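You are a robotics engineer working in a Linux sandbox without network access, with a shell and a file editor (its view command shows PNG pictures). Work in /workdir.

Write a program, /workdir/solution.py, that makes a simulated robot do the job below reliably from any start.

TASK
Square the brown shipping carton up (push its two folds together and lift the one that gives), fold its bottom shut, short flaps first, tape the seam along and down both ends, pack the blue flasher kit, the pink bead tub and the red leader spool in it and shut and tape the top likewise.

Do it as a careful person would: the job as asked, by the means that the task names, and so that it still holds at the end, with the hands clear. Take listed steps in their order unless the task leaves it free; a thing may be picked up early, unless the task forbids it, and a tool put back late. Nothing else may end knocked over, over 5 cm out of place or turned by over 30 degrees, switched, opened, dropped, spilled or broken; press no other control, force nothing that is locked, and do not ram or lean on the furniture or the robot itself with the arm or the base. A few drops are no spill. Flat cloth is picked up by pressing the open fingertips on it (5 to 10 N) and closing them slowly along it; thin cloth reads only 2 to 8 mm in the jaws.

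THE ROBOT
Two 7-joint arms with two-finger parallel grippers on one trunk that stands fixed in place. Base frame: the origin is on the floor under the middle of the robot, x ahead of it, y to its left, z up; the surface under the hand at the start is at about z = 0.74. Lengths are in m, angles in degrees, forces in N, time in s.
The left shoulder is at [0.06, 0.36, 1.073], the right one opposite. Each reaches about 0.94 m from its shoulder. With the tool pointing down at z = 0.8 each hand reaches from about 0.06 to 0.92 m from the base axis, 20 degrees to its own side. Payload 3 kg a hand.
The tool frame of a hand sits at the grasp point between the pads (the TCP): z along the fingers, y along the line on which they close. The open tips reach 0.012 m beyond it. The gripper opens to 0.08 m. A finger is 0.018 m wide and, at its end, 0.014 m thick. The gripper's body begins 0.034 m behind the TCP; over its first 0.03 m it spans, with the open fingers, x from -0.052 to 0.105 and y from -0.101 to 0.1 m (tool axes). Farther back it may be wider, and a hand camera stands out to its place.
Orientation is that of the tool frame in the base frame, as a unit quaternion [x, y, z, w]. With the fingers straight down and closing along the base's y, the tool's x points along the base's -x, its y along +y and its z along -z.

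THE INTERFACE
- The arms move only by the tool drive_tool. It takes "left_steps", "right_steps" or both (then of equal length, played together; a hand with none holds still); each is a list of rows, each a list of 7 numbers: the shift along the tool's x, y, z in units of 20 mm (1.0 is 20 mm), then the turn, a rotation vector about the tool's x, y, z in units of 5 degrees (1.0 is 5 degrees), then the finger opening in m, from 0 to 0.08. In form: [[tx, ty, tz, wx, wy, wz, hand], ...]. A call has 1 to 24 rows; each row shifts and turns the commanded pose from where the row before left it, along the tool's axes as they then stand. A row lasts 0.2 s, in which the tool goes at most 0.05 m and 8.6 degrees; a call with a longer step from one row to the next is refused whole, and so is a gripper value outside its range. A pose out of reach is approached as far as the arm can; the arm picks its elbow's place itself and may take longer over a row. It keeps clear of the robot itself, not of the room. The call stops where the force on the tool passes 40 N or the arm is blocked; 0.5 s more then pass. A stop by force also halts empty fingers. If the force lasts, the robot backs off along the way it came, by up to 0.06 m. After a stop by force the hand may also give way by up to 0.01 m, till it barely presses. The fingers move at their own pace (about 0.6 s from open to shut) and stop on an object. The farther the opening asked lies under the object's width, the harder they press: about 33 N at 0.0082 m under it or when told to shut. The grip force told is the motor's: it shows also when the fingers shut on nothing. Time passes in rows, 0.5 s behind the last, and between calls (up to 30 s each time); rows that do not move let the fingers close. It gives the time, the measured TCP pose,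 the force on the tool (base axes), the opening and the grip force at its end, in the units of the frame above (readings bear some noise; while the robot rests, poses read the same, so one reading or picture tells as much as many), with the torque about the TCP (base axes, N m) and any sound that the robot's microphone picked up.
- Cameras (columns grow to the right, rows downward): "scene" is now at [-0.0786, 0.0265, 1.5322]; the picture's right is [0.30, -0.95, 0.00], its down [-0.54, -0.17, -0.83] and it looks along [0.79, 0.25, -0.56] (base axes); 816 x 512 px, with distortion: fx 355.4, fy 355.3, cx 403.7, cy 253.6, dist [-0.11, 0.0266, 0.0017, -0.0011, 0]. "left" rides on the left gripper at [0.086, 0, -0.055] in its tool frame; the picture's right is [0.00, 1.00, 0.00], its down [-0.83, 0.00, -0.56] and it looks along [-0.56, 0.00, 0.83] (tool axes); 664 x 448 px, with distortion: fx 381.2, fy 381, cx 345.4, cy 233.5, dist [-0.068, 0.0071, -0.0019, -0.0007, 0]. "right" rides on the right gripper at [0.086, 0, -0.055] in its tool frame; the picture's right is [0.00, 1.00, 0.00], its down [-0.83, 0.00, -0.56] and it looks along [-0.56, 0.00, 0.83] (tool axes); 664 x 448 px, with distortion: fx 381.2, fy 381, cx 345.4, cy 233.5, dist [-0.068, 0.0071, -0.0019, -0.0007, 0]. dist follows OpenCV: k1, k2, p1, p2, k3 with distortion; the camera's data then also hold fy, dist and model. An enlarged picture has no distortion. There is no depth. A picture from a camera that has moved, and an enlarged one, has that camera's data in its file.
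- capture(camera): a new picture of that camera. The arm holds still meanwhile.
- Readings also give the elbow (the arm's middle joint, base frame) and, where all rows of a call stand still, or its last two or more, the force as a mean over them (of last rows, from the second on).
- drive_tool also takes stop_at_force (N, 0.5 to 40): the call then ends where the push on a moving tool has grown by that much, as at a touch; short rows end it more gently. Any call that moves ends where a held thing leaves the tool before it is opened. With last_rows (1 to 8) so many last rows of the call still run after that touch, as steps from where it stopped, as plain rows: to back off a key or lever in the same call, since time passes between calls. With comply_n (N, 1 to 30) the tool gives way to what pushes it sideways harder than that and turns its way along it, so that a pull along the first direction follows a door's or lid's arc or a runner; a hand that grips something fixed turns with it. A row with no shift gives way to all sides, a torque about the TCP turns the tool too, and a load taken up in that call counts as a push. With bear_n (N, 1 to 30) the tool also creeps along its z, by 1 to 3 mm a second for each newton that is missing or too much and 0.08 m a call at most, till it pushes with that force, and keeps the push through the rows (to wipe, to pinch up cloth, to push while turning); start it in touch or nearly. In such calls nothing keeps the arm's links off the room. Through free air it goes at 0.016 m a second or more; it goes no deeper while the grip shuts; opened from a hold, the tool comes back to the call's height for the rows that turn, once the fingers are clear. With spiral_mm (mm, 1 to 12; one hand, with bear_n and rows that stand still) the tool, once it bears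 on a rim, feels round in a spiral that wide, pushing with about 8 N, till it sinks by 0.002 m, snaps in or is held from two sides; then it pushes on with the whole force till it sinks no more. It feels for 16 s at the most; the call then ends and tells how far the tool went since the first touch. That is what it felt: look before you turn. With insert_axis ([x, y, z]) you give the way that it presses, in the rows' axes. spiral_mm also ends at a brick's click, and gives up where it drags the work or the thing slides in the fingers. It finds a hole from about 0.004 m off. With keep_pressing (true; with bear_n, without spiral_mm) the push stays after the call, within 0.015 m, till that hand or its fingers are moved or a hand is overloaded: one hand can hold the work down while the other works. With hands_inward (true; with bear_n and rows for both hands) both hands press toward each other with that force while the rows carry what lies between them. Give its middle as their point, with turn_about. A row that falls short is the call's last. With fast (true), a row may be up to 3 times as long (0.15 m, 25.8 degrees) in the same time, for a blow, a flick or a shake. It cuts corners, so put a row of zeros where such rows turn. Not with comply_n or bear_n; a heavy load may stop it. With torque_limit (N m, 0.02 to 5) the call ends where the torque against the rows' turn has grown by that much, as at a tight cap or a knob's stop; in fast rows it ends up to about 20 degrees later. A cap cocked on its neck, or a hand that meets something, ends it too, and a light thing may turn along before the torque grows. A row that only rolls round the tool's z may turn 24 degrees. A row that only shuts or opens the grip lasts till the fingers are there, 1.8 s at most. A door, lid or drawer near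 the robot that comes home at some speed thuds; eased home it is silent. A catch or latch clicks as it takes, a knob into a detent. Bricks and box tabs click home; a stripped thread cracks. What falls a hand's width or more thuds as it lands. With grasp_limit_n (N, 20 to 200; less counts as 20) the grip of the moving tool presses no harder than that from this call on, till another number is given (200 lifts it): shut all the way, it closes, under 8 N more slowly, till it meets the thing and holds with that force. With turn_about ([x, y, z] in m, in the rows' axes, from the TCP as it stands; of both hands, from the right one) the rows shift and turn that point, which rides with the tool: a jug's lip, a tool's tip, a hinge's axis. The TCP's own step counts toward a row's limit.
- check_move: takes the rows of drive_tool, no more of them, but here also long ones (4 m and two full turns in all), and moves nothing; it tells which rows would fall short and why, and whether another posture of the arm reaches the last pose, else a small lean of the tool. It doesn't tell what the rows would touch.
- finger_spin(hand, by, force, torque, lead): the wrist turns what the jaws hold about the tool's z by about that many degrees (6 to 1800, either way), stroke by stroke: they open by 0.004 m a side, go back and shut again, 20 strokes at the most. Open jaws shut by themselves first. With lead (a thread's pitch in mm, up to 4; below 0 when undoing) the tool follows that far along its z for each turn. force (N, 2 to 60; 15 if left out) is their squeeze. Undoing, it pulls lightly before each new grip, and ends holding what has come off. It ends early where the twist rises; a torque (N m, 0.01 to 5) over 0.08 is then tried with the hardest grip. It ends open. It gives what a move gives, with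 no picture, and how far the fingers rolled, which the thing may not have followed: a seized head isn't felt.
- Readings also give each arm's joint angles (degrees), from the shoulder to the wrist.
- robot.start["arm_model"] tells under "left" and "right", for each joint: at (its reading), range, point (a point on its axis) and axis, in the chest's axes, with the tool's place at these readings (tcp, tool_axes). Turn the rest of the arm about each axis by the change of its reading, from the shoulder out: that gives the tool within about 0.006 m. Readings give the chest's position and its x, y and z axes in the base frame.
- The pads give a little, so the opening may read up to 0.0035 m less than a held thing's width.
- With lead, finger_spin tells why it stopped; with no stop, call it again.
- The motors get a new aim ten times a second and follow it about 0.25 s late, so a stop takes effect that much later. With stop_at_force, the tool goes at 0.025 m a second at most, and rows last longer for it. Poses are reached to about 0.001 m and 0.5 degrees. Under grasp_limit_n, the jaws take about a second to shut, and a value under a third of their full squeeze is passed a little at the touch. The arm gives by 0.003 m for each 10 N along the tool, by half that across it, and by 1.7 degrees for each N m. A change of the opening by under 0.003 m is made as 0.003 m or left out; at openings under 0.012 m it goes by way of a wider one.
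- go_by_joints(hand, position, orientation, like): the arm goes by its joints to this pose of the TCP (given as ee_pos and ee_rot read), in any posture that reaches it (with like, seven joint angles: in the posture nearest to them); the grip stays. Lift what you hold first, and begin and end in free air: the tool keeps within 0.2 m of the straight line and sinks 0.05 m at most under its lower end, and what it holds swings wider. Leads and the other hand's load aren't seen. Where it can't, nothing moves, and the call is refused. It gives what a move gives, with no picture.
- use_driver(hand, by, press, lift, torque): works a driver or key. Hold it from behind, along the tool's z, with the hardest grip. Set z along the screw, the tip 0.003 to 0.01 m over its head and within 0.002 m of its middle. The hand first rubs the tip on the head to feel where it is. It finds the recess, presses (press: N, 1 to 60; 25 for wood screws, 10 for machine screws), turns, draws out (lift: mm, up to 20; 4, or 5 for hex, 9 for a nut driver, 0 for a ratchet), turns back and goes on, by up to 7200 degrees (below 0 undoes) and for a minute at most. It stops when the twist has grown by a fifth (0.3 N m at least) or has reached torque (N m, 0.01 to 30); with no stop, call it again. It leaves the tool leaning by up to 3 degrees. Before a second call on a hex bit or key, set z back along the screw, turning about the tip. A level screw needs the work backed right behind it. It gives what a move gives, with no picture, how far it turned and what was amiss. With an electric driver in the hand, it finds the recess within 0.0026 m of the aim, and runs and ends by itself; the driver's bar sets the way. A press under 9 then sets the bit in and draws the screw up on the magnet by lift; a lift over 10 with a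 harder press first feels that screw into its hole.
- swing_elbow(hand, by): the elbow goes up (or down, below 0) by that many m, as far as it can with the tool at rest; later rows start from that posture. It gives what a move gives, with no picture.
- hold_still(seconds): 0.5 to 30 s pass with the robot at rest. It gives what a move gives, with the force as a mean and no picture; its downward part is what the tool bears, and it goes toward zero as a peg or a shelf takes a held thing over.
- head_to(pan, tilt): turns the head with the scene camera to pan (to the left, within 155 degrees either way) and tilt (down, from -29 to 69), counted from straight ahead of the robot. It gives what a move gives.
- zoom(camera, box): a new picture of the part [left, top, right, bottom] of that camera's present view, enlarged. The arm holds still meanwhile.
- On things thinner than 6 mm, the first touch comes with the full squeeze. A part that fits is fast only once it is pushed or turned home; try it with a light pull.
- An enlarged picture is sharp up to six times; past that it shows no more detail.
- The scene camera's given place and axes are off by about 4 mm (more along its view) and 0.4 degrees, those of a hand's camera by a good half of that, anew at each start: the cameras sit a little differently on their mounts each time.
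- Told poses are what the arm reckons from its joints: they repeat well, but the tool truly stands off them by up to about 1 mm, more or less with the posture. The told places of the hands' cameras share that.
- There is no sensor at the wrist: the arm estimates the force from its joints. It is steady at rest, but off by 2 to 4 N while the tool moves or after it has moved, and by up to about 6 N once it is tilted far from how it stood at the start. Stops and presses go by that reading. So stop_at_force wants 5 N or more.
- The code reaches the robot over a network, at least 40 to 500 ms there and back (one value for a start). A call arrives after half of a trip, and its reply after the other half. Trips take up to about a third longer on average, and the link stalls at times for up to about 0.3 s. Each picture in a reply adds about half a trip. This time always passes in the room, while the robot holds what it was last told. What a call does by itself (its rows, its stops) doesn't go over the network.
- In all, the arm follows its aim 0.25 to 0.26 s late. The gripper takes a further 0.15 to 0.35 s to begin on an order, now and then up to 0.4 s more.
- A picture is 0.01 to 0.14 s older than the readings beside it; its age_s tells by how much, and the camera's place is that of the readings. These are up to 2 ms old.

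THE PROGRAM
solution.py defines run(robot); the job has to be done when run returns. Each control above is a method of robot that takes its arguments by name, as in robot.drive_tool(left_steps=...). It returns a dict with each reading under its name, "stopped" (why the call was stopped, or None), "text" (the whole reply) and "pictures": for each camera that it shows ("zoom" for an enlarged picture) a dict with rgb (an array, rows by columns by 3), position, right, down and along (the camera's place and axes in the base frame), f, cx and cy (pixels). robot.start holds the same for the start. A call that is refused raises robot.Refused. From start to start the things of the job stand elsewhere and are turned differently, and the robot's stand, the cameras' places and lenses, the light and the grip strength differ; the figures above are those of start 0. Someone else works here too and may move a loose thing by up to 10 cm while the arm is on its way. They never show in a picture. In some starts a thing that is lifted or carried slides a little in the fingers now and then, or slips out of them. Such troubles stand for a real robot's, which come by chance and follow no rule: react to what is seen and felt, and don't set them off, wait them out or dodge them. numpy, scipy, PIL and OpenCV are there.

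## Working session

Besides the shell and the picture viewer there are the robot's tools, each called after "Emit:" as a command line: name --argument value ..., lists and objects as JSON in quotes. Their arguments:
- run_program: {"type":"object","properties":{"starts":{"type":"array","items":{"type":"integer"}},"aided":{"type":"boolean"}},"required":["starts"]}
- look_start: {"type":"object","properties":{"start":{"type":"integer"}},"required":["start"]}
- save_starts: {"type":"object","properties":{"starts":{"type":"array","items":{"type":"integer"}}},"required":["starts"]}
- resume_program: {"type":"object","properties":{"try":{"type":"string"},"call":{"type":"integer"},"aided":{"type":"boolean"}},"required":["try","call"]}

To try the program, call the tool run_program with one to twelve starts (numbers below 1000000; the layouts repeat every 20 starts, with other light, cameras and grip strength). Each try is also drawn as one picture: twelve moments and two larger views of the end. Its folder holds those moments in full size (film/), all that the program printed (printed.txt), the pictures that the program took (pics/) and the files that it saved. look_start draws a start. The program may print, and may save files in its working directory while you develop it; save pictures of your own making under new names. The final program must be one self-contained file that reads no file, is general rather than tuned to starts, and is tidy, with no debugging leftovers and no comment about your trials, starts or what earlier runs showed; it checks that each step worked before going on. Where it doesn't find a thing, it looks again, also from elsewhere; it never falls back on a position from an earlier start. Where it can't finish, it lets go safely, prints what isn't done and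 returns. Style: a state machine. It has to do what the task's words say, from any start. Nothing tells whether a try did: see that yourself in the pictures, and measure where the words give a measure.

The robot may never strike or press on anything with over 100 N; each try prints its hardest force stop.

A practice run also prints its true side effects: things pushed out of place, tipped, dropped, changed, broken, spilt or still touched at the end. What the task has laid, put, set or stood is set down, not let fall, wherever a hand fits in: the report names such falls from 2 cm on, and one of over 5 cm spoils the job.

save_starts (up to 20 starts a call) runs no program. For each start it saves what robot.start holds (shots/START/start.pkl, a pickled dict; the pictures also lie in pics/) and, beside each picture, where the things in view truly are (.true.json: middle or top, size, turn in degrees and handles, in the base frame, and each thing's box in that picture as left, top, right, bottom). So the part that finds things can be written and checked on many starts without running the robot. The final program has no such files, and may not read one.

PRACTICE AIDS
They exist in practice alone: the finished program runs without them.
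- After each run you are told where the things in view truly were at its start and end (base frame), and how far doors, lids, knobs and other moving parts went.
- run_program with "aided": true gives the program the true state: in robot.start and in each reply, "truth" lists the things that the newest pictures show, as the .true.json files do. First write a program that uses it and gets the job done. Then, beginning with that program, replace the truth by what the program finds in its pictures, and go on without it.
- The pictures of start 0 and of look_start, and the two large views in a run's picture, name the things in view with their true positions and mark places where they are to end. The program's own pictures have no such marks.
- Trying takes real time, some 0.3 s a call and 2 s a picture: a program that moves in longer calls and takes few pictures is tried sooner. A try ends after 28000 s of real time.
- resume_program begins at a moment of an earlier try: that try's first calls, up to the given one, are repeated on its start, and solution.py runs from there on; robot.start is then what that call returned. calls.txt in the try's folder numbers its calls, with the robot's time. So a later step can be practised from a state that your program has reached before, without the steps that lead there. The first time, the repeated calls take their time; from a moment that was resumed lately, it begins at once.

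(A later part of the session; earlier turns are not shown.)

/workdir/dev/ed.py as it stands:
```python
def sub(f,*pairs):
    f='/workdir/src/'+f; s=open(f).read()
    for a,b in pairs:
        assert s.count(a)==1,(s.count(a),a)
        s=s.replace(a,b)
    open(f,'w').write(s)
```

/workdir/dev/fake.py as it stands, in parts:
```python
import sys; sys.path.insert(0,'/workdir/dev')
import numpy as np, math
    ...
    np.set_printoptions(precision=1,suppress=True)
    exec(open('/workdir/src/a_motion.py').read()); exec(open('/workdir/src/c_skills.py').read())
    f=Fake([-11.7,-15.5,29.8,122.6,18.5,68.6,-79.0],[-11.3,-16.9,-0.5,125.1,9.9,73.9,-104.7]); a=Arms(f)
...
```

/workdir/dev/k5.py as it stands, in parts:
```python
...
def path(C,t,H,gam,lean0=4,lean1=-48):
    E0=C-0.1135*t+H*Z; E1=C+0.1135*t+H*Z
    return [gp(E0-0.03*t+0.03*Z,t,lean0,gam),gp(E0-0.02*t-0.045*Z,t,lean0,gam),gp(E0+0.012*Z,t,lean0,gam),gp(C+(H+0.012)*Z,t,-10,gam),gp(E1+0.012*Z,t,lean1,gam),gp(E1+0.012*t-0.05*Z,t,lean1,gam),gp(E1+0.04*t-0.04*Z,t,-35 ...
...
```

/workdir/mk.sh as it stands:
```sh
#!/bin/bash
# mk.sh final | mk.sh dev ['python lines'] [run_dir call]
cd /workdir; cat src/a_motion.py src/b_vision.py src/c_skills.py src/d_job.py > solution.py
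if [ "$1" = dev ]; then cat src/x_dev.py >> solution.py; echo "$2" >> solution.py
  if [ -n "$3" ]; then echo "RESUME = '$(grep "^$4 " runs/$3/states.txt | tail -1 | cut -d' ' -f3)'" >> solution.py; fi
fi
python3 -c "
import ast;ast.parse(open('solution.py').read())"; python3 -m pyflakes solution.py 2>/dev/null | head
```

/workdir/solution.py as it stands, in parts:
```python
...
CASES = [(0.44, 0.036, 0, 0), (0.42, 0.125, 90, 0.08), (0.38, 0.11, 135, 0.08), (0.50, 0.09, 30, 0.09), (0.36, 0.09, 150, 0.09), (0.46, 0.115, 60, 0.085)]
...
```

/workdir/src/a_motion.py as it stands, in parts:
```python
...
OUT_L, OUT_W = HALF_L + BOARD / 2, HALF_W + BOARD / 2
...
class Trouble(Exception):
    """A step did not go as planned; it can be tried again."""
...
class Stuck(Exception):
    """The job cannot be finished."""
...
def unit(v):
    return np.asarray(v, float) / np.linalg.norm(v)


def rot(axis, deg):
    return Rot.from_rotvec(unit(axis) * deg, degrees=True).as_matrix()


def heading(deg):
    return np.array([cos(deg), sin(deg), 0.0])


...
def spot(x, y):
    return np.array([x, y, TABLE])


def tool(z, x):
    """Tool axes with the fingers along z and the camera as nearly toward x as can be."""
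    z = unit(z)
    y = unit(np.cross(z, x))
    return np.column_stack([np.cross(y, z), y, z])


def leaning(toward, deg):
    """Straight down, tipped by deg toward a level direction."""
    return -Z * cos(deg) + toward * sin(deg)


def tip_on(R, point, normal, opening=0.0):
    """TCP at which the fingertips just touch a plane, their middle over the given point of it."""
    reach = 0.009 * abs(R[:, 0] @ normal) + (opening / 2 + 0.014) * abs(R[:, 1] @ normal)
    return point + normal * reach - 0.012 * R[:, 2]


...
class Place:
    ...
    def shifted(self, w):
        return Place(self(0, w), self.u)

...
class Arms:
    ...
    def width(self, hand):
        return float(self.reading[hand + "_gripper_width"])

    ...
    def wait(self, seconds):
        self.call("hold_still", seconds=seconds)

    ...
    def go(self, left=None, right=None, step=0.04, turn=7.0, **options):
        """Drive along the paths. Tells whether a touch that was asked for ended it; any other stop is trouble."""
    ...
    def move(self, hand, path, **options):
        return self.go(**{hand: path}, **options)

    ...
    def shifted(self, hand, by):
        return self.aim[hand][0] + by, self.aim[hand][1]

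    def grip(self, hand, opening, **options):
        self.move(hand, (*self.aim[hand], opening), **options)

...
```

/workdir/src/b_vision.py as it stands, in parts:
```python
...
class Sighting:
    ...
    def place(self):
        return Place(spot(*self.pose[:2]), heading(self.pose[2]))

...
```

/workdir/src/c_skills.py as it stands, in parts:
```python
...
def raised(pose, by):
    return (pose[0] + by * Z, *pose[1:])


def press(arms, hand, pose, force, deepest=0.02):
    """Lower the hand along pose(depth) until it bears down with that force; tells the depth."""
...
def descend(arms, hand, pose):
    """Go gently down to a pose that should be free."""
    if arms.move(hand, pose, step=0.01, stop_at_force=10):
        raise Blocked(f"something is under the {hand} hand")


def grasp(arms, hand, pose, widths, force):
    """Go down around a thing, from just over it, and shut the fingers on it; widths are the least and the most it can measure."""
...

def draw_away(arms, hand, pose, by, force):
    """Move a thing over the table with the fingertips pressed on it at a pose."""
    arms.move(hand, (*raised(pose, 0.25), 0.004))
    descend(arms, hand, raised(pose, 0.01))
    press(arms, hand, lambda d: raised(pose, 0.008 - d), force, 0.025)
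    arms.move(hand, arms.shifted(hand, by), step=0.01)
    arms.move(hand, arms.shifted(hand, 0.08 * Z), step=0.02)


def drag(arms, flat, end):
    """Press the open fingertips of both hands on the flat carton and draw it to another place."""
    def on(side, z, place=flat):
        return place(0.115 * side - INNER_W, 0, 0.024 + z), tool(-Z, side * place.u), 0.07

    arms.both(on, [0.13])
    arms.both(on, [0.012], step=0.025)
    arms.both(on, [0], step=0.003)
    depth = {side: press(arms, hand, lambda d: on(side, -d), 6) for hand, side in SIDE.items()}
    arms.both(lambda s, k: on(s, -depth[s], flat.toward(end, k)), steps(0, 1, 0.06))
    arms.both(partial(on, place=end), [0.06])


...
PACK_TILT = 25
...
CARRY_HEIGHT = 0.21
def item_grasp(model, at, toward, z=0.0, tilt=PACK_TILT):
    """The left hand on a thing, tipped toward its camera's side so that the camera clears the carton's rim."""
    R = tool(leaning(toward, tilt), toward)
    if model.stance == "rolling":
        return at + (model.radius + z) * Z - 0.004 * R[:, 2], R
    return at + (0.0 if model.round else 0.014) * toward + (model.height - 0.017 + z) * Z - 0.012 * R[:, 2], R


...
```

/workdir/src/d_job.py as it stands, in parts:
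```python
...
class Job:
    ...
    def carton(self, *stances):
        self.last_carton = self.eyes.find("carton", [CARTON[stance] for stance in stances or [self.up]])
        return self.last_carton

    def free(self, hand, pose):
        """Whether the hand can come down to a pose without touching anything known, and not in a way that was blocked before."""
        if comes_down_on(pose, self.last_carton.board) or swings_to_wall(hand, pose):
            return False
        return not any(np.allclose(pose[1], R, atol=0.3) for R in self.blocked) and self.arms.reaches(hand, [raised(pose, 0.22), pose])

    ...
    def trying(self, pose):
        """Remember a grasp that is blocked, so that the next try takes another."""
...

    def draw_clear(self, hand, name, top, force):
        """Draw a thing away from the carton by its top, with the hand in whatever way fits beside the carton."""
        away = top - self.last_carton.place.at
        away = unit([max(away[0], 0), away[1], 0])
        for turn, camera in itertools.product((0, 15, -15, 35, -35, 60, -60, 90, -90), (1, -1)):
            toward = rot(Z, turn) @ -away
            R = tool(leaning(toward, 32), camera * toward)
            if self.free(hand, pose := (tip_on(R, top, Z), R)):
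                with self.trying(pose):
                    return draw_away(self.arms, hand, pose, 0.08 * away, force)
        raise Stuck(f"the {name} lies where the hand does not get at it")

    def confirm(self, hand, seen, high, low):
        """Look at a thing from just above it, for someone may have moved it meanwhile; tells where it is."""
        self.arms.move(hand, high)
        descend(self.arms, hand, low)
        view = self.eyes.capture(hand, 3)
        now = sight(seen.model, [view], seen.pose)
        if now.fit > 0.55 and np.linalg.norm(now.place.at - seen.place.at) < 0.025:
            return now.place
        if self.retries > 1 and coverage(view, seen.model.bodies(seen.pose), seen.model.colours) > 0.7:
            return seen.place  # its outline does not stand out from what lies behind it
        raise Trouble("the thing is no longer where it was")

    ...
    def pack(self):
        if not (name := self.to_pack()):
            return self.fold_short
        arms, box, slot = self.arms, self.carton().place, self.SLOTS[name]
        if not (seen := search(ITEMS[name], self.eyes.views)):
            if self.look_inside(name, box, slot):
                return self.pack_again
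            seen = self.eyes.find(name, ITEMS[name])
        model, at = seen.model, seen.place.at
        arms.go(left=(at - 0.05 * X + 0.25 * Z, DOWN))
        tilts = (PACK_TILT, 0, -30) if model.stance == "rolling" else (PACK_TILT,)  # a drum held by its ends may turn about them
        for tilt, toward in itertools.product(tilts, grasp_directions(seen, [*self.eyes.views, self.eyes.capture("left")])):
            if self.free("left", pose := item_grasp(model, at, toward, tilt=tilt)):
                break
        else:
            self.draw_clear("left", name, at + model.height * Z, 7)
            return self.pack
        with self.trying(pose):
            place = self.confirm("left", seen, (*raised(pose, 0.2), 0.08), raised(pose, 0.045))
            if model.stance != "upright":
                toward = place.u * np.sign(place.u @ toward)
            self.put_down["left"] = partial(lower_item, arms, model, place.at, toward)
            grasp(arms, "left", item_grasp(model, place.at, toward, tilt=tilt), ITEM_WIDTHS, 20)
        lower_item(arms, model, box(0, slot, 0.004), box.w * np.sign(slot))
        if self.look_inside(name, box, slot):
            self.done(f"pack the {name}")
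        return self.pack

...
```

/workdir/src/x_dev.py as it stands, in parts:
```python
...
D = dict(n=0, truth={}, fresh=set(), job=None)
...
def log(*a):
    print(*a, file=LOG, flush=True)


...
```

```bash
cd /workdir; cat > /tmp/h.py <<'E'
ALL = {0.0255: [(0.44, 0.036, 0, 0), (0.42, 0.12, 90, 0.08), (0.47, 0.11, 135, 0.08)],
       0.028: [(0.44, 0.036, 0, 0), (0.42, 0.125, 90, 0.08), (0.40, 0.11, 135, 0.08), (0.50, 0.09, 30, 0.09), (0.38, 0.09, 150, 0.09), (0.46, 0.115, 60, 0.085)]}
_lower = lower_item
def lower_item(arms, model, at, toward, lift=CARRY_HEIGHT):
    job = D['job']; CASES = ALL.get(model.radius)
    log('  width %.4f' % arms.width('left'))
    if not CASES: return _lower(arms, model, at, toward, lift)
    job.visits.clear()
    if model.stance == 'upright':
        to = spot(0.42, 0.075); tw = heading(180)
        arms.go(left=[arms.shifted('left', 0.06 * Z), item_grasp(model, to, tw, 0.06)]); arms.go(left=item_grasp(model, to, tw, 0.0), step=0.01); arms.grip('left', 0.08)
        g = lambda z, t: (to + z * Z, tool(leaning(tw, t), tw))
        arms.go(left=g(0.03, 0)); arms.go(left=g(0.026, -30), turn=4); arms.grip('left', 0.0); arms.wait(0.7)
        arms.go(left=[g(0.08, -30), g(0.08, 50), g(0.045, 50)]); arms.go(left=g(0.025, 50), step=0.002, stop_at_force=6); arms.grip('left', 0.08); arms.go(left=g(0.2, 50))
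        raise Trouble('laid on its side')
    x, d, ax, push = case = CASES.pop(0); log('CASE', case)
    box = job.last_carton.place; to = box(OUT_L + d, x - box.at[0]); axis = rot(Z, ax) @ box.w
    arms.go(left=arms.shifted('left', 0.2 * Z))
    for tilt, s in itertools.product((25, 0, -30), (1, -1)):
        tw = s * np.cross(Z, axis); pose = item_grasp(model, to, tw, tilt=tilt)
        if job.free('left', pose): break
    else: raise Stuck('case not free')
    arms.go(left=raised(pose, 0.22)); arms.go(left=raised(pose, 0.02)); arms.go(left=raised(pose, -0.002), step=0.002, stop_at_force=7)
    arms.grip('left', 0.055); arms.go(left=raised(pose, 0.22))
    if push:
        R = tool(leaning(-axis, 20), axis); p = tip_on(R, to + 0.02 * axis + 0.027 * Z, axis)
        arms.go(left=(p + 0.22 * Z, R, 0.0)); arms.go(left=(p, R), step=0.02); arms.go(left=(p - (push + 0.004) * axis, R), step=0.006)
        arms.go(left=[(p - (push - 0.02) * axis, R), (p - (push - 0.02) * axis + 0.22 * Z, R)])
    raise Trouble('case set')
STOP_AT=("fold_short","top")
E
./mk.sh dev "$(cat /tmp/h.py)" 080_start21 233; cat > sl.sh <<'E'
#!/bin/bash
sed -E "s/($2)\[[^]]*\] y-?[0-9]+ t[0-9]+ ?//g; s/ ?\b[a-z]{2,3}=-?[0-9]+//g" runs/$1/log.txt | grep -v 'seen.* top' | cut -c1-200
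E
chmod +x sl.sh
```

```text
(no output)
```

Emit:
resume_program --try "080_start21" --call 233 --aided true

```text
start 21: the program ran to its end; ended at 1631 s after 631 calls; force stops 0; side effects: none; picture: runs/102_start21/film.png
truly, at the start (base frame, m): brown shipping carton middle [0.445, -0.05, 0.742], turned -98.0 degrees; blue flasher kit middle [0.636, 0.156, 0.755], turned -96.0 degrees; brown shipping carton inside top [0.401, -0.044, 0.818], turned -98.0 degrees; pink bead tub middle [0.511, 0.186, 0.757], turned -106.0 degrees; red leader spool middle [0.403, 0.175, 0.756], turned -90.0 degrees; brown shipping carton back top flap middle [0.512, -0.211, 0.751], turned to 0.0 degrees (shut 90.0, open 0.0); carton leaflet middle [0.861, -0.101, 0.873], turned -100.0 degrees; red tape gun middle [0.54, -0.391, 0.769], turned 10.0 degrees; brown shipping carton front top flap middle [0.533, -0.063, 0.742], turned to 0.0 degrees (shut 90.0, open 0.0); brown shipping carton left top flap middle [0.534, -0.027, 0.748], turned to 0.0 degrees (shut 90.0, open 0.0); brown shipping carton back wall middle [0.424, -0.199, 0.751], turned to 178.0 degrees (shut 90.0, open 0.0); brown shipping carton left wall middle [0.45, -0.015, 0.748], turned to 2.0 degrees (shut 90.0, open 0.0); brown shipping carton back bottom flap middle [0.336, -0.186, 0.751], turned to 0.0 degrees (shut 90.0, open 0.0); brown shipping carton front bottom flap middle [0.357, -0.038, 0.742], turned to 0.0 degrees (shut 90.0, open 0.0); brown shipping carton left bottom flap middle [0.366, -0.003, 0.748], turned to 0.0 degrees (shut 90.0, open 0.0)
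truly, at the end (base frame, m): brown shipping carton middle [0.505, -0.229, 0.792], turned -91.0 degrees; blue flasher kit middle [0.427, -0.226, 0.759], turned -1.0 degrees; pink bead tub middle [0.399, -0.226, 0.791], turned 144.0 degrees; red leader spool middle [0.466, -0.227, 0.802], turned 180.0 degrees; brown shipping carton front top flap middle [0.534, -0.229, 0.868], turned to -48.8 degrees (shut 90.0, open 0.0); brown shipping carton left top flap middle [0.429, -0.116, 0.877], turned to 0.1 degrees (shut 90.0, open 0.0); brown shipping carton right top flap middle [0.427, -0.34, 0.877], turned to 0.0 degrees (shut 90.0, open 0.0); brown shipping carton back top flap middle [0.322, -0.227, 0.867], turned to -50.7 degrees (shut 90.0, open 0.0); brown shipping carton back wall middle [0.352, -0.227, 0.792], turned to 90.0 degrees (shut 90.0, open 0.0); brown shipping carton left wall middle [0.429, -0.116, 0.792], turned to 90.0 degrees (shut 90.0, open 0.0); brown shipping carton right wall middle [0.427, -0.34, 0.792], turned to 90.0 degrees (shut 90.0, open 0.0); brown shipping carton front bottom flap middle [0.467, -0.229, 0.742], turned to 90.1 degrees (shut 90.0, open 0.0); brown shipping carton left bottom flap middle [0.429, -0.154, 0.746], turned to 89.8 degrees (shut 90.0, open 0.0); brown shipping carton back bottom flap middle [0.39, -0.228, 0.742], turned to 90.1 degrees (shut 90.0, open 0.0); brown shipping carton right bottom flap middle [0.428, -0.302, 0.746], turned to 89.8 degrees (shut 90.0, open 0.0); red tape gun middle [0.432, -0.634, 0.769], turned -20.0 degrees
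truly, parts that move: brown shipping carton back top flap turns from 90 (shut) to 0 (open) degrees: 0 at the start, -50.9 to 0 on the way, -50.7 at the end; brown shipping carton front top flap turns from 90 (shut) to 0 (open) degrees: 0 at the start, -50.5 to 0 on the way, -48.8 at the end; brown shipping carton left top flap turns from 90 (shut) to 0 (open) degrees: 0 at the start, 0 to 0.1 on the way, 0.1 at the end; brown shipping carton back wall turns from 90 (shut) to 0 (open) degrees: 178 at the start, 90 to 178 on the way, 90 at the end; brown shipping carton left wall turns from 90 (shut) to 0 (open) degrees: 2 at the start, 2 to 90 on the way, 90 at the end; brown shipping carton back bottom flap turns from 90 (shut) to 0 (open) degrees: 0 at the start, 0 to 90.2 on the way, 90.1 at the end; brown shipping carton front bottom flap turns from 90 (shut) to 0 (open) degrees: 0 at the start, 0 to 90.2 on the way, 90.1 at the end; brown shipping carton left bottom flap turns from 90 (shut) to 0 (open) degrees: 0 at the start, 0 to 89.9 on the way, 89.8 at the end
pack: laid on its side
pack: case set
pack: case set
pack: laid on its side
pack: case set
pack: laid on its side
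pack: case set
pack: case set
pack: laid on its side
pack: case set
pack: case set
pack: case set
pack: case set
Not done: fold the top shut; tape the top; put the tape gun back
```

```bash
cd /workdir; ./sl.sh 102_start21 'kit|C|gun' | head -150
```

```text
  bench [ 0.29  -0.795  0.093]
  true tub[0.511, 0.186, 0.757] y-106 t0 spool[0.403, 0.175, 0.756] y-90 t0 
-- pack top call 3 t 471
  seen 6 flat [640 155  85] 0.92 1s
  close 12 flat [639 152  84] 0.89 tub[0.511, 0.186, 0.757] y-106 t0 spool[0.403, 0.175, 0.756] y-90 t0 
  width 0.0492
  stop 20 pack:1532/lower_item:1704/lower_item:1164 stopped in row 23 (left hand): the force on the tool changed by as much as was asked; the commanded pose now l [] [0. 1. 2.] [-1.  0. -1.] [ 0.415 -
  inside 24 ('flat', array([ 0.425, -0.184,  0.747]), 'u 0.001 w -0.002') tub[0.511, 0.186, 0.757] y-106 t0 spool[0.403, 0.175, 0.756] y-90 t0 
  true tub[0.511, 0.186, 0.757] y-106 t0 spool[0.403, 0.175, 0.756] y-90 t0 
-- pack top call 24 t 515
  seen 29 upright [514 186  -1] 0.85 0s
  close 35 upright [515 187   8] 0.90 tub[0.511, 0.186, 0.757] y-106 t0 spool[0.403, 0.175, 0.756] y-90 t0 
  width 0.0508
!! 50 pack: laid on its side
  true tub[0.409, 0.071, 0.765] y-91 t83 spool[0.403, 0.175, 0.756] y-90 t0 
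-- pack top call 53 t 564
  seen 58 rolling [417  70  88] 0.81 0s
  close 64 rolling [408  74  91] 0.76 tub[0.409, 0.071, 0.765] y-91 t83 spool[0.403, 0.175, 0.756] y-90 t0 
  width 0.0344
CASE (0.44, 0.036, 0, 0)
  stop 74 pack:1532/lower_item:1720 stopped in row 12 (left hand): the force on the tool changed by as much as was asked; the commanded pose now l [] [ 1. -0.  3.] [-1.  0. -1.] [ 0.435 -0.035  0.77 ]
!! 76 pack: case set
  true tub[0.438, -0.036, 0.765] y98 t83 spool[0.403, 0.175, 0.756] y-90 t0 
-- pack top call 79 t 610
  seen 84 rolling [440 -37  89] 0.71 0s
  close 90 rolling [439 -41  86] 0.69 tub[0.438, -0.036, 0.765] y98 t83 spool[0.403, 0.175, 0.756] y-90 t0 
  width 0.0340
CASE (0.42, 0.12, 90, 0.08)
!! 105 pack: case set
  true tub[0.411, -0.043, 0.757] y173 t0 spool[0.403, 0.175, 0.756] y-90 t0 
-- pack top call 108 t 663
  seen 113 upright [415 -46   7] 0.89 0s
  true tub[0.411, 0.037, 0.757] y173 t0 spool[0.403, 0.175, 0.756] y-90 t0 
-- pack top call 124 t 692
  seen 129 upright [415  35   3] 0.91 0s
  close 135 upright [415  38   4] 0.88 tub[0.411, 0.037, 0.757] y173 t0 spool[0.403, 0.175, 0.756] y-90 t0 
  width 0.0508
!! 150 pack: laid on its side
  true tub[0.41, 0.075, 0.765] y130 t83 spool[0.403, 0.175, 0.756] y-90 t0 
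-- pack top call 153 t 739
  seen 158 rolling [413  75  93] 0.73 0s
  close 164 rolling [409  77  93] 0.81 tub[0.41, 0.075, 0.765] y130 t83 spool[0.403, 0.175, 0.756] y-90 t0 
  width 0.0344
CASE (0.47, 0.11, 135, 0.08)
  stop 173 pack:1532/lower_item:1720 stopped in row 12 (left hand): the force on the tool changed by as much as was asked; the commanded pose now l [] [1. 0. 2.] [-1. -0. -2.] [0.463 0.043 0.769] [ 0.
!! 179 pack: case set
  true tub[0.523, -0.025, 0.757] y127 t0 spool[0.403, 0.175, 0.756] y-90 t0 
-- pack top call 182 t 794
  seen 187 upright [528 -29 -19] 0.89 0s
  true tub[0.566, 0.042, 0.757] y127 t0 spool[0.403, 0.175, 0.756] y-90 t0 
-- pack top call 199 t 825
  seen 204 upright [573  38  13] 0.93 0s
  close 210 upright [571  42  16] 0.90 tub[0.566, 0.042, 0.757] y127 t0 spool[0.403, 0.175, 0.756] y-90 t0 
  width 0.0510
  stop 218 pack:1532/lower_item:1704/lower_item:1164 stopped in row 9 (left hand): the force on the tool changed by as much as was asked; the commanded pose now li [] [ 0. -1.  2.] [-2. -1. -0.] [ 0.4
  inside 222 ('upright', array([ 0.398, -0.185,  0.777]), 'u 0.001 w -0.029') tub[0.396, -0.184, 0.791] y147 t0 spool[0.403, 0.175, 0.756] y-90 t0 
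  true tub[0.396, -0.184, 0.791] y147 t0 spool[0.403, 0.175, 0.756] y-90 t0 
-- pack top call 222 t 866
  seen 227 upright [405 174  11] 0.84 1s
  close 233 upright [407 176   5] 0.90 tub[0.396, -0.184, 0.791] y147 t0 spool[0.403, 0.175, 0.756] y-90 t0 
  width 0.0552
  stop 246 pack:1532/lower_item:1711 stopped in row 11 (left hand): the force on the tool changed by as much as was asked; the commanded pose now l [] [-1. -0.  1.] [-2. -0. -1.] [0.419 0.076 0.768] [
!! 248 pack: laid on its side
  true tub[0.396, -0.184, 0.791] y147 t0 spool[0.414, 0.068, 0.768] y-90 t90 
-- pack top call 251 t 916
  seen 256 rolling [418  69  89] 0.90 1s
  close 262 rolling [415  69  90] 0.76 tub[0.396, -0.184, 0.791] y147 t0 spool[0.414, 0.068, 0.768] y-90 t90 
  width 0.0320
CASE (0.44, 0.036, 0, 0)
  stop 272 pack:1532/lower_item:1720 stopped in row 12 (left hand): the force on the tool changed by as much as was asked; the commanded pose now l [] [1. 0. 1.] [-1. -0. -0.] [ 0.434 -0.033  0.773] [
!! 274 pack: case set
  true tub[0.396, -0.184, 0.791] y147 t0 spool[0.432, -0.025, 0.768] y-88 t90 
-- pack top call 277 t 965
  seen 282 rolling [436 -28  94] 0.89 1s
  close 288 rolling [435 -26  91] 0.61 tub[0.396, -0.184, 0.791] y147 t0 spool[0.432, -0.025, 0.768] y-88 t90 
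  width 0.0320
CASE (0.42, 0.125, 90, 0.08)
!! 303 pack: case set
  true tub[0.396, -0.184, 0.791] y147 t0 spool[0.411, -0.027, 0.768] y-178 t90 
-- pack top call 306 t 1021
  seen 311 rolling [415 -27   4] 0.90 1s
  true tub[0.396, -0.184, 0.791] y147 t0 spool[0.41, 0.009, 0.756] y-133 t0 
-- pack top call 323 t 1052
  seen 328 upright [414   8  -3] 0.91 1s
  close 334 upright [412  11   9] 0.89 tub[0.396, -0.184, 0.791] y147 t0 spool[0.41, 0.009, 0.756] y-133 t0 
  width 0.0548
  stop 347 pack:1532/lower_item:1711 stopped in row 11 (left hand): the force on the tool changed by as much as was asked; the commanded pose now l [] [-0.  0. -0.] [-1. -0. -1.] [0.418 0.074 0.769] [
!! 349 pack: laid on its side
  true tub[0.396, -0.184, 0.791] y147 t0 spool[0.413, 0.075, 0.768] y90 t90 
-- pack top call 352 t 1104
  seen 357 rolling [416  76  90] 0.90 1s
  close 363 rolling [413  77  90] 0.70 tub[0.396, -0.184, 0.791] y147 t0 spool[0.413, 0.075, 0.768] y90 t90 
  width 0.0320
CASE (0.4, 0.11, 135, 0.08)
  stop 372 pack:1532/lower_item:1720 stopped in row 12 (left hand): the force on the tool changed by as much as was asked; the commanded pose now l [] [-0.  0.  1.] [-2. -1. -2.] [0.391 0.037 0.771] [
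!! 378 pack: case set
  true tub[0.396, -0.184, 0.791] y147 t0 spool[0.449, -0.021, 0.768] y47 t90 
-- pack top call 381 t 1159
  seen 386 rolling [452 -22  45] 0.91 1s
  true tub[0.396, -0.184, 0.791] y147 t0 spool[0.486, 0.02, 0.768] y54 t90 
-- pack top call 399 t 1190
  seen 404 rolling [490  19  53] 0.89 1s
  close 410 rolling [487  21  54] 0.80 tub[0.396, -0.184, 0.791] y147 t0 spool[0.486, 0.02, 0.768] y54 t90 
  width 0.0320
CASE (0.5, 0.09, 30, 0.09)
  stop 419 pack:1532/lower_item:1720 stopped in row 12 (left hand): the force on the tool changed by as much as was asked; the commanded pose now l [] [-0.  0.  2.] [-0. -2. -2.] [0.494 0.022 0.773] [
!! 425 pack: case set
  true tub[0.382, -0.2, 0.791] y148 t0 spool[0.414, -0.025, 0.768] y-57 t90 
-- pack top call 428 t 1246
  seen 433 rolling [417 -25 123] 0.90 1s
  close 439 rolling [417 -24 124] 0.69 tub[0.382, -0.2, 0.791] y148 t0 spool[0.414, -0.025, 0.768] y-57 t90 
  width 0.0320
CASE (0.38, 0.09, 150, 0.09)
  stop 448 pack:1532/lower_item:1720 stopped in row 12 (left hand): the force on the tool changed by as much as was asked; the commanded pose now l [] [-1.  1.  2.] [-2. -0. -2.] [0.37  0.004 0.771] [
!! 454 pack: case set
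  true tub[0.4, -0.225, 0.791] y144 t0 spool[0.451, -0.039, 0.768] y63 t90 
-- pack top call 457 t 1303
  seen 462 rolling [454 -40  62] 0.91 1s
  close 468 rolling [451 -40  59] 0.66 tub[0.4, -0.225, 0.791] y144 t0 spool[0.451, -0.039, 0.768] y63 t90 
  width 0.0320
CASE (0.46, 0.115, 60, 0.085)
!! 483 pack: case set
  true tub[0.4, -0.225, 0.791] y144 t0 spool[0.42, -0.076, 0.768] y-30 t90 
-- pack top call 486 t 1361
  seen 491 rolling [423 -76 149] 0.87 1s
  true tub[0.4, -0.225, 0.791] y144 t0 spool[0.406, -0.078, 0.768] y-34 t90 
-- pack top call 505 t 1394
  seen 510 rolling [410 -79 -35] 0.86 1s
  true tub[0.4, -0.225, 0.791] y144 t0 spool[0.398, -0.084, 0.768] y-39 t90 
-- pack top call 522 t 1426
  seen 527 rolling [402 -83 142] 0.85 1s
  true tub[0.4, -0.226, 0.791] y144 t0 spool[0.389, -0.081, 0.768] y-42 t90 
-- pack top call 538 t 1456
  seen 543 rolling [392 -81 139] 0.85 1s
  true tub[0.4, -0.226, 0.791] y144 t0 spool[0.376, -0.082, 0.768] y-45 t90 
-- pack top call 556 t 1490
  seen 561 rolling [379 -82 136] 0.86 1s
  true tub[0.4, -0.226, 0.791] y144 t0 spool[0.362, -0.082, 0.768] y-48 t90 
-- pack top call 573 t 1521
  seen 578 rolling [365 -83 133] 0.87 1s
  true tub[0.4, -0.226, 0.791] y144 t0 spool[0.342, -0.071, 0.768] y126 t90 
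-- pack top call 590 t 1552
  seen 595 rolling [345 -72 125] 0.92 1s
  true tub[0.4, -0.226, 0.791] y144 t0 spool[0.337, -0.071, 0.768] y124 t90 
-- pack top call 607 t 1583
  seen 612 rolling [341 -72 122] 0.89 1s
  close 618 rolling [339 -74 121] 0.59 tub[0.4, -0.226, 0.791] y144 t0 spool[0.337, -0.071, 0.768] y124 t90 
  width 0.0320
  stop 627 pack:1532/lower_item:1704/lower_item:1164 stopped in row 11 (left hand): the force on the tool changed by as much as was asked; the commanded pose now l [] [1. 0. 2.] [-2. -2. -2.] [ 0.463 
  inside 631 ('rolling', array([ 0.461, -0.229,  0.777]), 'u -0.001 w 0.030') tub[0.399, -0.226, 0.791] y144 t0 spool[0.466, -0.227, 0.802] y180 t90 
```

```bash
cd /workdir/dev; cat > /tmp/e.py <<'E'
import sys; sys.path.insert(0,'/workdir/dev')
from ed import sub
sub('d_job.py',('''    def draw_clear(self, hand, name, top, force):
        """Draw a thing away from the carton by its top, with the hand in whatever way fits beside the carton."""
        away = top - self.last_carton.place.at
        away = unit([max(away[0], 0), away[1], 0])
''','''    def draw_clear(self, hand, name, top, force, axis=None):
        """Draw a thing away from the carton by its top, with the hand in whatever way fits; one that can roll goes along its axis."""
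        away = top - self.last_carton.place.at
        away = unit([max(away[0], 0), away[1], 0])
        if axis is not None:
            away = axis if axis @ away > 0 else -axis
'''),('''        model, at = seen.model, seen.place.at
''','''        model, at, rolls = seen.model, seen.place.at, seen.model.stance == "rolling"
'''),('''(PACK_TILT, 0, -30) if model.stance == "rolling" else''','''(PACK_TILT, 0, -30) if rolls else'''),
('''at + model.height * Z, 7)''','''at + model.height * Z, 7, seen.place.w if rolls else None)'''))
E
python3 /tmp/e.py; cd ..; sed -i '1,2d' /tmp/h.py; sed -i '1i ALL = {0.028: [(0.46, 0.115, 60, 0.085), (0.42, 0.115, 120, 0.08), (0.47, 0.11, 45, 0.1), (0.42, 0.12, 105, 0.095)]}' /tmp/h.py; ./mk.sh dev "$(cat /tmp/h.py)" 080_start21 233
```

```text
(no output)
```

Emit:
resume_program --try "080_start21" --call 233 --aided true

```text
start 21: the program ran to its end; ended at 1461 s after 540 calls; force stops 1, the hardest at 40 N; side effects: none; picture: runs/103_start21/film.png
truly, at the start (base frame, m): brown shipping carton middle [0.445, -0.05, 0.742], turned -98.0 degrees; blue flasher kit middle [0.636, 0.156, 0.755], turned -96.0 degrees; brown shipping carton inside top [0.401, -0.044, 0.818], turned -98.0 degrees; pink bead tub middle [0.511, 0.186, 0.757], turned -106.0 degrees; red leader spool middle [0.403, 0.175, 0.756], turned -90.0 degrees; brown shipping carton back top flap middle [0.512, -0.211, 0.751], turned to 0.0 degrees (shut 90.0, open 0.0); carton leaflet middle [0.861, -0.101, 0.873], turned -100.0 degrees; red tape gun middle [0.54, -0.391, 0.769], turned 10.0 degrees; brown shipping carton front top flap middle [0.533, -0.063, 0.742], turned to 0.0 degrees (shut 90.0, open 0.0); brown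 shipping carton left top flap middle [0.534, -0.027, 0.748], turned to 0.0 degrees (shut 90.0, open 0.0); brown shipping carton back wall middle [0.424, -0.199, 0.751], turned to 178.0 degrees (shut 90.0, open 0.0); brown shipping carton left wall middle [0.45, -0.015, 0.748], turned to 2.0 degrees (shut 90.0, open 0.0); brown shipping carton back bottom flap middle [0.336, -0.186, 0.751], turned to 0.0 degrees (shut 90.0, open 0.0); brown shipping carton front bottom flap middle [0.357, -0.038, 0.742], turned to 0.0 degrees (shut 90.0, open 0.0); brown shipping carton left bottom flap middle [0.366, -0.003, 0.748], turned to 0.0 degrees (shut 90.0, open 0.0)
truly, at the end (base frame, m): brown shipping carton middle [0.495, -0.192, 0.792], turned -89.0 degrees; blue flasher kit middle [0.417, -0.191, 0.759], turned 2.0 degrees; pink bead tub middle [0.389, -0.192, 0.791], turned -105.0 degrees; red leader spool middle [0.456, -0.192, 0.79], turned -69.0 degrees; brown shipping carton front top flap middle [0.524, -0.191, 0.867], turned to -50.4 degrees (shut 90.0, open 0.0); brown shipping carton left top flap middle [0.415, -0.081, 0.877], turned to 0.1 degrees (shut 90.0, open 0.0); brown shipping carton right top flap middle [0.421, -0.305, 0.877], turned to 0.0 degrees (shut 90.0, open 0.0); brown shipping carton back top flap middle [0.312, -0.195, 0.867], turned to -50.8 degrees (shut 90.0, open 0.0); brown shipping carton back wall middle [0.341, -0.195, 0.792], turned to 90.0 degrees (shut 90.0, open 0.0); brown shipping carton left wall middle [0.415, -0.081, 0.792], turned to 90.0 degrees (shut 90.0, open 0.0); brown shipping carton right wall middle [0.42, -0.305, 0.792], turned to 90.0 degrees (shut 90.0, open 0.0); brown shipping carton front bottom flap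 middle [0.457, -0.192, 0.742], turned to 90.2 degrees (shut 90.0, open 0.0); brown shipping carton left bottom flap middle [0.416, -0.119, 0.746], turned to 89.9 degrees (shut 90.0, open 0.0); brown shipping carton right bottom flap middle [0.42, -0.267, 0.746], turned to 89.9 degrees (shut 90.0, open 0.0); brown shipping carton back bottom flap middle [0.379, -0.194, 0.742], turned to 90.2 degrees (shut 90.0, open 0.0); red tape gun middle [0.432, -0.634, 0.769], turned -20.0 degrees
truly, parts that move: brown shipping carton back top flap turns from 90 (shut) to 0 (open) degrees: 0 at the start, -50.9 to 0 on the way, -50.8 at the end; brown shipping carton front top flap turns from 90 (shut) to 0 (open) degrees: 0 at the start, -50.5 to 0 on the way, -50.4 at the end; brown shipping carton left top flap turns from 90 (shut) to 0 (open) degrees: 0 at the start, 0 to 0.1 on the way, 0.1 at the end; brown shipping carton back wall turns from 90 (shut) to 0 (open) degrees: 178 at the start, 90 to 178 on the way, 90 at the end; brown shipping carton left wall turns from 90 (shut) to 0 (open) degrees: 2 at the start, 2 to 90 on the way, 90 at the end; brown shipping carton back bottom flap turns from 90 (shut) to 0 (open) degrees: 0 at the start, 0 to 90.2 on the way, 90.2 at the end; brown shipping carton front bottom flap turns from 90 (shut) to 0 (open) degrees: 0 at the start, 0 to 90.2 on the way, 90.2 at the end; brown shipping carton left bottom flap turns from 90 (shut) to 0 (open) degrees: 0 at the start, 0 to 89.9 on the way, 89.9 at the end
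pack: laid on its side
pack: case set
pack: laid on its side
pack: case set
pack: laid on its side
pack: case set
pack: stopped in row 4 (left hand): the force on the tool passed its limit at 40 N (the readings are from after the stop); the commanded pose is now the measured one
pack: laid on its side
pack: case set
Not done: fold the top shut; tape the top; put the tape gun back
```

```bash
cd /workdir; ./sl.sh 103_start21 'kit|C|gun|tub' | grep -v 'as was asked\|width\|^-- pack' | tail -n +14 | head -100
```

```text
  true spool[0.416, 0.083, 0.768] y-89 t90 
  seen 81 rolling [419  84  90] 0.86 1s
  close 87 rolling [416  85  91] 0.72 spool[0.416, 0.083, 0.768] y-89 t90 
CASE (0.46, 0.115, 60, 0.085)
!! 102 pack: case set
  true spool[0.411, -0.03, 0.768] y152 t90 
  seen 110 rolling [415 -31 -29] 0.81 1s
  true spool[0.432, -0.003, 0.756] y158 t0 
  seen 127 upright [436  -3 -15] 0.86 1s
  true spool[0.436, 0.076, 0.756] y159 t0 
  seen 143 upright [440  75   5] 0.93 1s
  close 149 upright [440  76   5] 0.90 spool[0.436, 0.076, 0.756] y159 t0 
!! 164 pack: laid on its side
  true spool[0.412, 0.077, 0.768] y90 t90 
  seen 172 rolling [415  78  89] 0.90 1s
  close 178 rolling [412  79  90] 0.72 spool[0.412, 0.077, 0.768] y90 t90 
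CASE (0.42, 0.115, 120, 0.08)
!! 193 pack: case set
  true spool[0.449, -0.027, 0.768] y32 t90 
  seen 201 rolling [452 -28  31] 0.91 1s
  true spool[0.434, -0.004, 0.756] y113 t0 
  seen 217 upright [438  -5   1] 0.89 1s
  true spool[0.438, 0.076, 0.756] y113 t0 
  seen 233 upright [443  75  19] 0.93 1s
  close 239 upright [442  77  19] 0.90 spool[0.438, 0.076, 0.756] y113 t0 
!! 254 pack: laid on its side
  true spool[0.418, 0.086, 0.768] y90 t90 
  seen 262 rolling [422  88  91] 0.89 1s
  close 268 rolling [421  82  90] 0.86 spool[0.418, 0.086, 0.768] y90 t90 
CASE (0.47, 0.11, 45, 0.1)
!! 283 pack: case set
  true spool[0.393, -0.033, 0.768] y138 t90 
  seen 291 rolling [396 -33 137] 0.81 1s
  true spool[0.385, -0.041, 0.768] y135 t90 
  seen 309 rolling [388 -41 134] 0.82 1s
  true spool[0.378, -0.046, 0.768] y131 t90 
  seen 326 rolling [382 -46 132] 0.75 1s
  true spool[0.366, -0.047, 0.768] y127 t90 
  seen 343 rolling [369 -47 127] 0.86 1s
  true spool[0.351, -0.042, 0.768] y128 t90 
  seen 359 rolling [355 -43 128] 0.86 1s
  true spool[0.343, -0.048, 0.768] y126 t90 
  seen 377 rolling [347 -49 126] 0.88 1s
  stop 389 pack:1526/draw_clear:1292/draw_away:771 stopped in row 4 (left hand): the force on the tool passed its limit at 40 N (the readings are from after the  [] [ 0. -1. -0.] [-2. -0. -1.] [ 0.363
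!! 389 pack: stopped in row 4 (left hand): the force on the tool passed its limit at 40 N (the readings are from after the stop); the commanded pose is now the measured one
  true spool[0.357, -0.037, 0.768] y124 t90 
  seen 397 rolling [361 -39 124] 0.88 1s
  true spool[0.358, -0.038, 0.768] y124 t90 
  seen 414 upright [388 -21   1] 0.91 1s
  true spool[0.384, 0.06, 0.756] y166 t180
  seen 430 upright [388  59  -1] 0.94 1s
  close 436 upright [388  60  -1] 0.90 spool[0.384, 0.06, 0.756] y166 t180 
!! 451 pack: laid on its side
  true spool[0.416, 0.067, 0.768] y-90 t90 
  seen 459 rolling [420  68  90] 0.92 1s
  close 465 rolling [416  69  90] 0.78 spool[0.416, 0.067, 0.768] y-90 t90 
CASE (0.42, 0.12, 105, 0.095)
!! 480 pack: case set
  true spool[0.443, -0.05, 0.768] y-164 t90 
  seen 488 rolling [446 -50  17] 0.81 1s
  true spool[0.435, -0.015, 0.756] y104 t180 
  seen 504 upright [439 -16   0] 0.91 1s
  true spool[0.444, 0.065, 0.756] y104 t180 
  seen 521 upright [448  63  -5] 0.94 1s
  close 527 upright [447  65  -5] 0.90 spool[0.444, 0.065, 0.756] y104 t180 
  inside 540 ('upright', array([ 0.457, -0.195,  0.777]), 'u -0.003 w 0.036') spool[0.456, -0.192, 0.79] y-69 t180 
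  true spool[0.456, -0.192, 0.79] y-69 t180 
-- fold_short top call 540 t 1461
!! 540 Not done: fold the top shut; tape the top; put the tape gun back
  true 
```

```bash
cd /workdir/dev; cat > /tmp/e.py <<'E'
import sys; sys.path.insert(0,'/workdir/dev')
from ed import sub
s=open('/workdir/src/d_job.py').read()
a=s.index('    def draw_clear('); b=s.index('    def confirm(')
sub('d_job.py',(s[a:b],'''    def draw_clear(self, hand, name, top, force):
        """Draw a thing away from the carton, with the hand in whatever way fits beside it.

        The fingertips press on its top with that force; with no force they grip it, as one that could roll from under them.
        """
        away = top - self.last_carton.place.at
        away = unit([max(away[0], 0), away[1], 0])
        for nearer, turn, camera in itertools.product((0, 0.012), (0, 15, -15, 35, -35, 60, -60, 90, -90), (1, -1)):
            toward = rot(Z, turn) @ -away
            R = tool(leaning(toward, 32), camera * toward)
            point = top - nearer * toward
            if self.free(hand, pose := (tip_on(R, point, Z) if force else point - 0.022 * Z, R)):
                with self.trying(pose):
                    return draw_away(self.arms, hand, pose, 0.08 * away, force)
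        raise Stuck(f"the {name} lies where the hand does not get at it")

'''),('''7, seen.place.w if rolls else None)''','''None if rolls else 7)'''))
s=open('/workdir/src/c_skills.py').read()
a=s.index('def draw_away('); b=s.index('def drag(')
sub('c_skills.py',(s[a:b],'''def draw_away(arms, hand, pose, by, force):
    """Move a thing over the table, with the fingertips pressed on it at a pose or, with no force, shut on it there."""
    opening = 0.004 if force else 0.08
    arms.move(hand, (*raised(pose, 0.25), opening))
    descend(arms, hand, raised(pose, 0.01))
    if force:
        press(arms, hand, lambda d: raised(pose, 0.008 - d), force, 0.025)
    else:
        grasp(arms, hand, pose, (0.015, 0.07), 20)
    arms.move(hand, arms.shifted(hand, by), step=0.01)
    arms.grip(hand, opening)
    arms.move(hand, arms.shifted(hand, 0.08 * Z), step=0.02)


'''))
E
python3 /tmp/e.py; cd ..; sed -i '1d' /tmp/h.py; sed -i '1i ALL = {0.0255: [(0.45, 0.11, 50, 0.08)], 0.028: [(0.47, 0.11, 45, 0.1), (0.46, 0.115, 60, 0.085), (0.42, 0.115, 120, 0.08), (0.42, 0.12, 90, 0.105), (0.42, 0.12, 105, 0.095), (0.4, 0.11, 140, 0.1)]}' /tmp/h.py; ./mk.sh dev "$(cat /tmp/h.py)" 080_start21 233
```

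```text
(no output)
```

Emit:
resume_program --try "080_start21" --call 233 --aided true

```text
start 21: the program ran to its end; ended at 1347 s after 478 calls; force stops 1, the hardest at 80 N; side effects: none; picture: runs/104_start21/film.png
truly, at the start (base frame, m): brown shipping carton middle [0.445, -0.05, 0.742], turned -98.0 degrees; blue flasher kit middle [0.636, 0.156, 0.755], turned -96.0 degrees; brown shipping carton inside top [0.401, -0.044, 0.818], turned -98.0 degrees; pink bead tub middle [0.511, 0.186, 0.757], turned -106.0 degrees; red leader spool middle [0.403, 0.175, 0.756], turned -90.0 degrees; brown shipping carton back top flap middle [0.512, -0.211, 0.751], turned to 0.0 degrees (shut 90.0, open 0.0); carton leaflet middle [0.861, -0.101, 0.873], turned -100.0 degrees; red tape gun middle [0.54, -0.391, 0.769], turned 10.0 degrees; brown shipping carton front top flap middle [0.533, -0.063, 0.742], turned to 0.0 degrees (shut 90.0, open 0.0); brown shipping carton left top flap middle [0.534, -0.027, 0.748], turned to 0.0 degrees (shut 90.0, open 0.0); brown shipping carton back wall middle [0.424, -0.199, 0.751], turned to 178.0 degrees (shut 90.0, open 0.0); brown shipping carton left wall middle [0.45, -0.015, 0.748], turned to 2.0 degrees (shut 90.0, open 0.0); brown shipping carton back bottom flap middle [0.336, -0.186, 0.751], turned to 0.0 degrees (shut 90.0, open 0.0); brown shipping carton front bottom flap middle [0.357, -0.038, 0.742], turned to 0.0 degrees (shut 90.0, open 0.0); brown shipping carton left bottom flap middle [0.366, -0.003, 0.748], turned to 0.0 degrees (shut 90.0, open 0.0)
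truly, at the end (base frame, m): brown shipping carton middle [0.508, -0.197, 0.792], turned -90.0 degrees; blue flasher kit middle [0.43, -0.196, 0.759], turned 0.0 degrees; pink bead tub middle [0.397, -0.195, 0.798], turned 179.0 degrees; red leader spool middle [0.466, -0.195, 0.802], turned -179.0 degrees; brown shipping carton front top flap middle [0.537, -0.197, 0.867], turned to -50.4 degrees (shut 90.0, open 0.0); brown shipping carton left top flap middle [0.43, -0.086, 0.877], turned to 0.1 degrees (shut 90.0, open 0.0); brown shipping carton right top flap middle [0.432, -0.309, 0.877], turned to 0.0 degrees (shut 90.0, open 0.0); brown shipping carton back top flap middle [0.324, -0.198, 0.867], turned to -50.8 degrees (shut 90.0, open 0.0); brown shipping carton back wall middle [0.354, -0.198, 0.792], turned to 90.0 degrees (shut 90.0, open 0.0); brown shipping carton left wall middle [0.43, -0.086, 0.792], turned to 90.0 degrees (shut 90.0, open 0.0); brown shipping carton right wall middle [0.432, -0.309, 0.792], turned to 90.0 degrees (shut 90.0, open 0.0); brown shipping carton front bottom flap middle [0.47, -0.197, 0.742], turned to 90.2 degrees (shut 90.0, open 0.0); brown shipping carton left bottom flap middle [0.43, -0.124, 0.746], turned to 89.8 degrees (shut 90.0, open 0.0); brown shipping carton back bottom flap middle [0.392, -0.198, 0.742], turned to 90.2 degrees (shut 90.0, open 0.0); brown shipping carton right bottom flap middle [0.432, -0.271, 0.746], turned to 89.8 degrees (shut 90.0, open 0.0); red tape gun middle [0.432, -0.634, 0.769], turned -20.0 degrees
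truly, parts that move: brown shipping carton back top flap turns from 90 (shut) to 0 (open) degrees: 0 at the start, -50.9 to 0 on the way, -50.8 at the end; brown shipping carton front top flap turns from 90 (shut) to 0 (open) degrees: 0 at the start, -50.5 to 0 on the way, -50.4 at the end; brown shipping carton left top flap turns from 90 (shut) to 0 (open) degrees: 0 at the start, 0 to 0.1 on the way, 0.1 at the end; brown shipping carton back wall turns from 90 (shut) to 0 (open) degrees: 178 at the start, 90 to 178 on the way, 90 at the end; brown shipping carton left wall turns from 90 (shut) to 0 (open) degrees: 2 at the start, 2 to 90 on the way, 90 at the end; brown shipping carton back bottom flap turns from 90 (shut) to 0 (open) degrees: 0 at the start, 0 to 90.2 on the way, 90.2 at the end; brown shipping carton front bottom flap turns from 90 (shut) to 0 (open) degrees: 0 at the start, 0 to 90.2 on the way, 90.2 at the end; brown shipping carton left bottom flap turns from 90 (shut) to 0 (open) degrees: 0 at the start, 0 to 89.9 on the way, 89.8 at the end
pack: laid on its side
pack: stopped in row 11 (left hand): the force on the tool passed its limit at 80 N (the readings are from after the stop); the commanded pose is now the measured one
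pack: laid on its side
pack: stopped in row 4 (left hand): the held thing left the tool; the commanded pose is now the measured one
pack: laid on its side
pack: stopped in row 5 (left hand): the held thing left the tool; the commanded pose is now the measured one
pack: stopped in row 6 (left hand): the held thing left the tool; the commanded pose is now the measured one
pack: laid on its side
pack: case set
pack: case set
pack: case set
pack: case set
Not done: fold the top shut; tape the top; put the tape gun back
```

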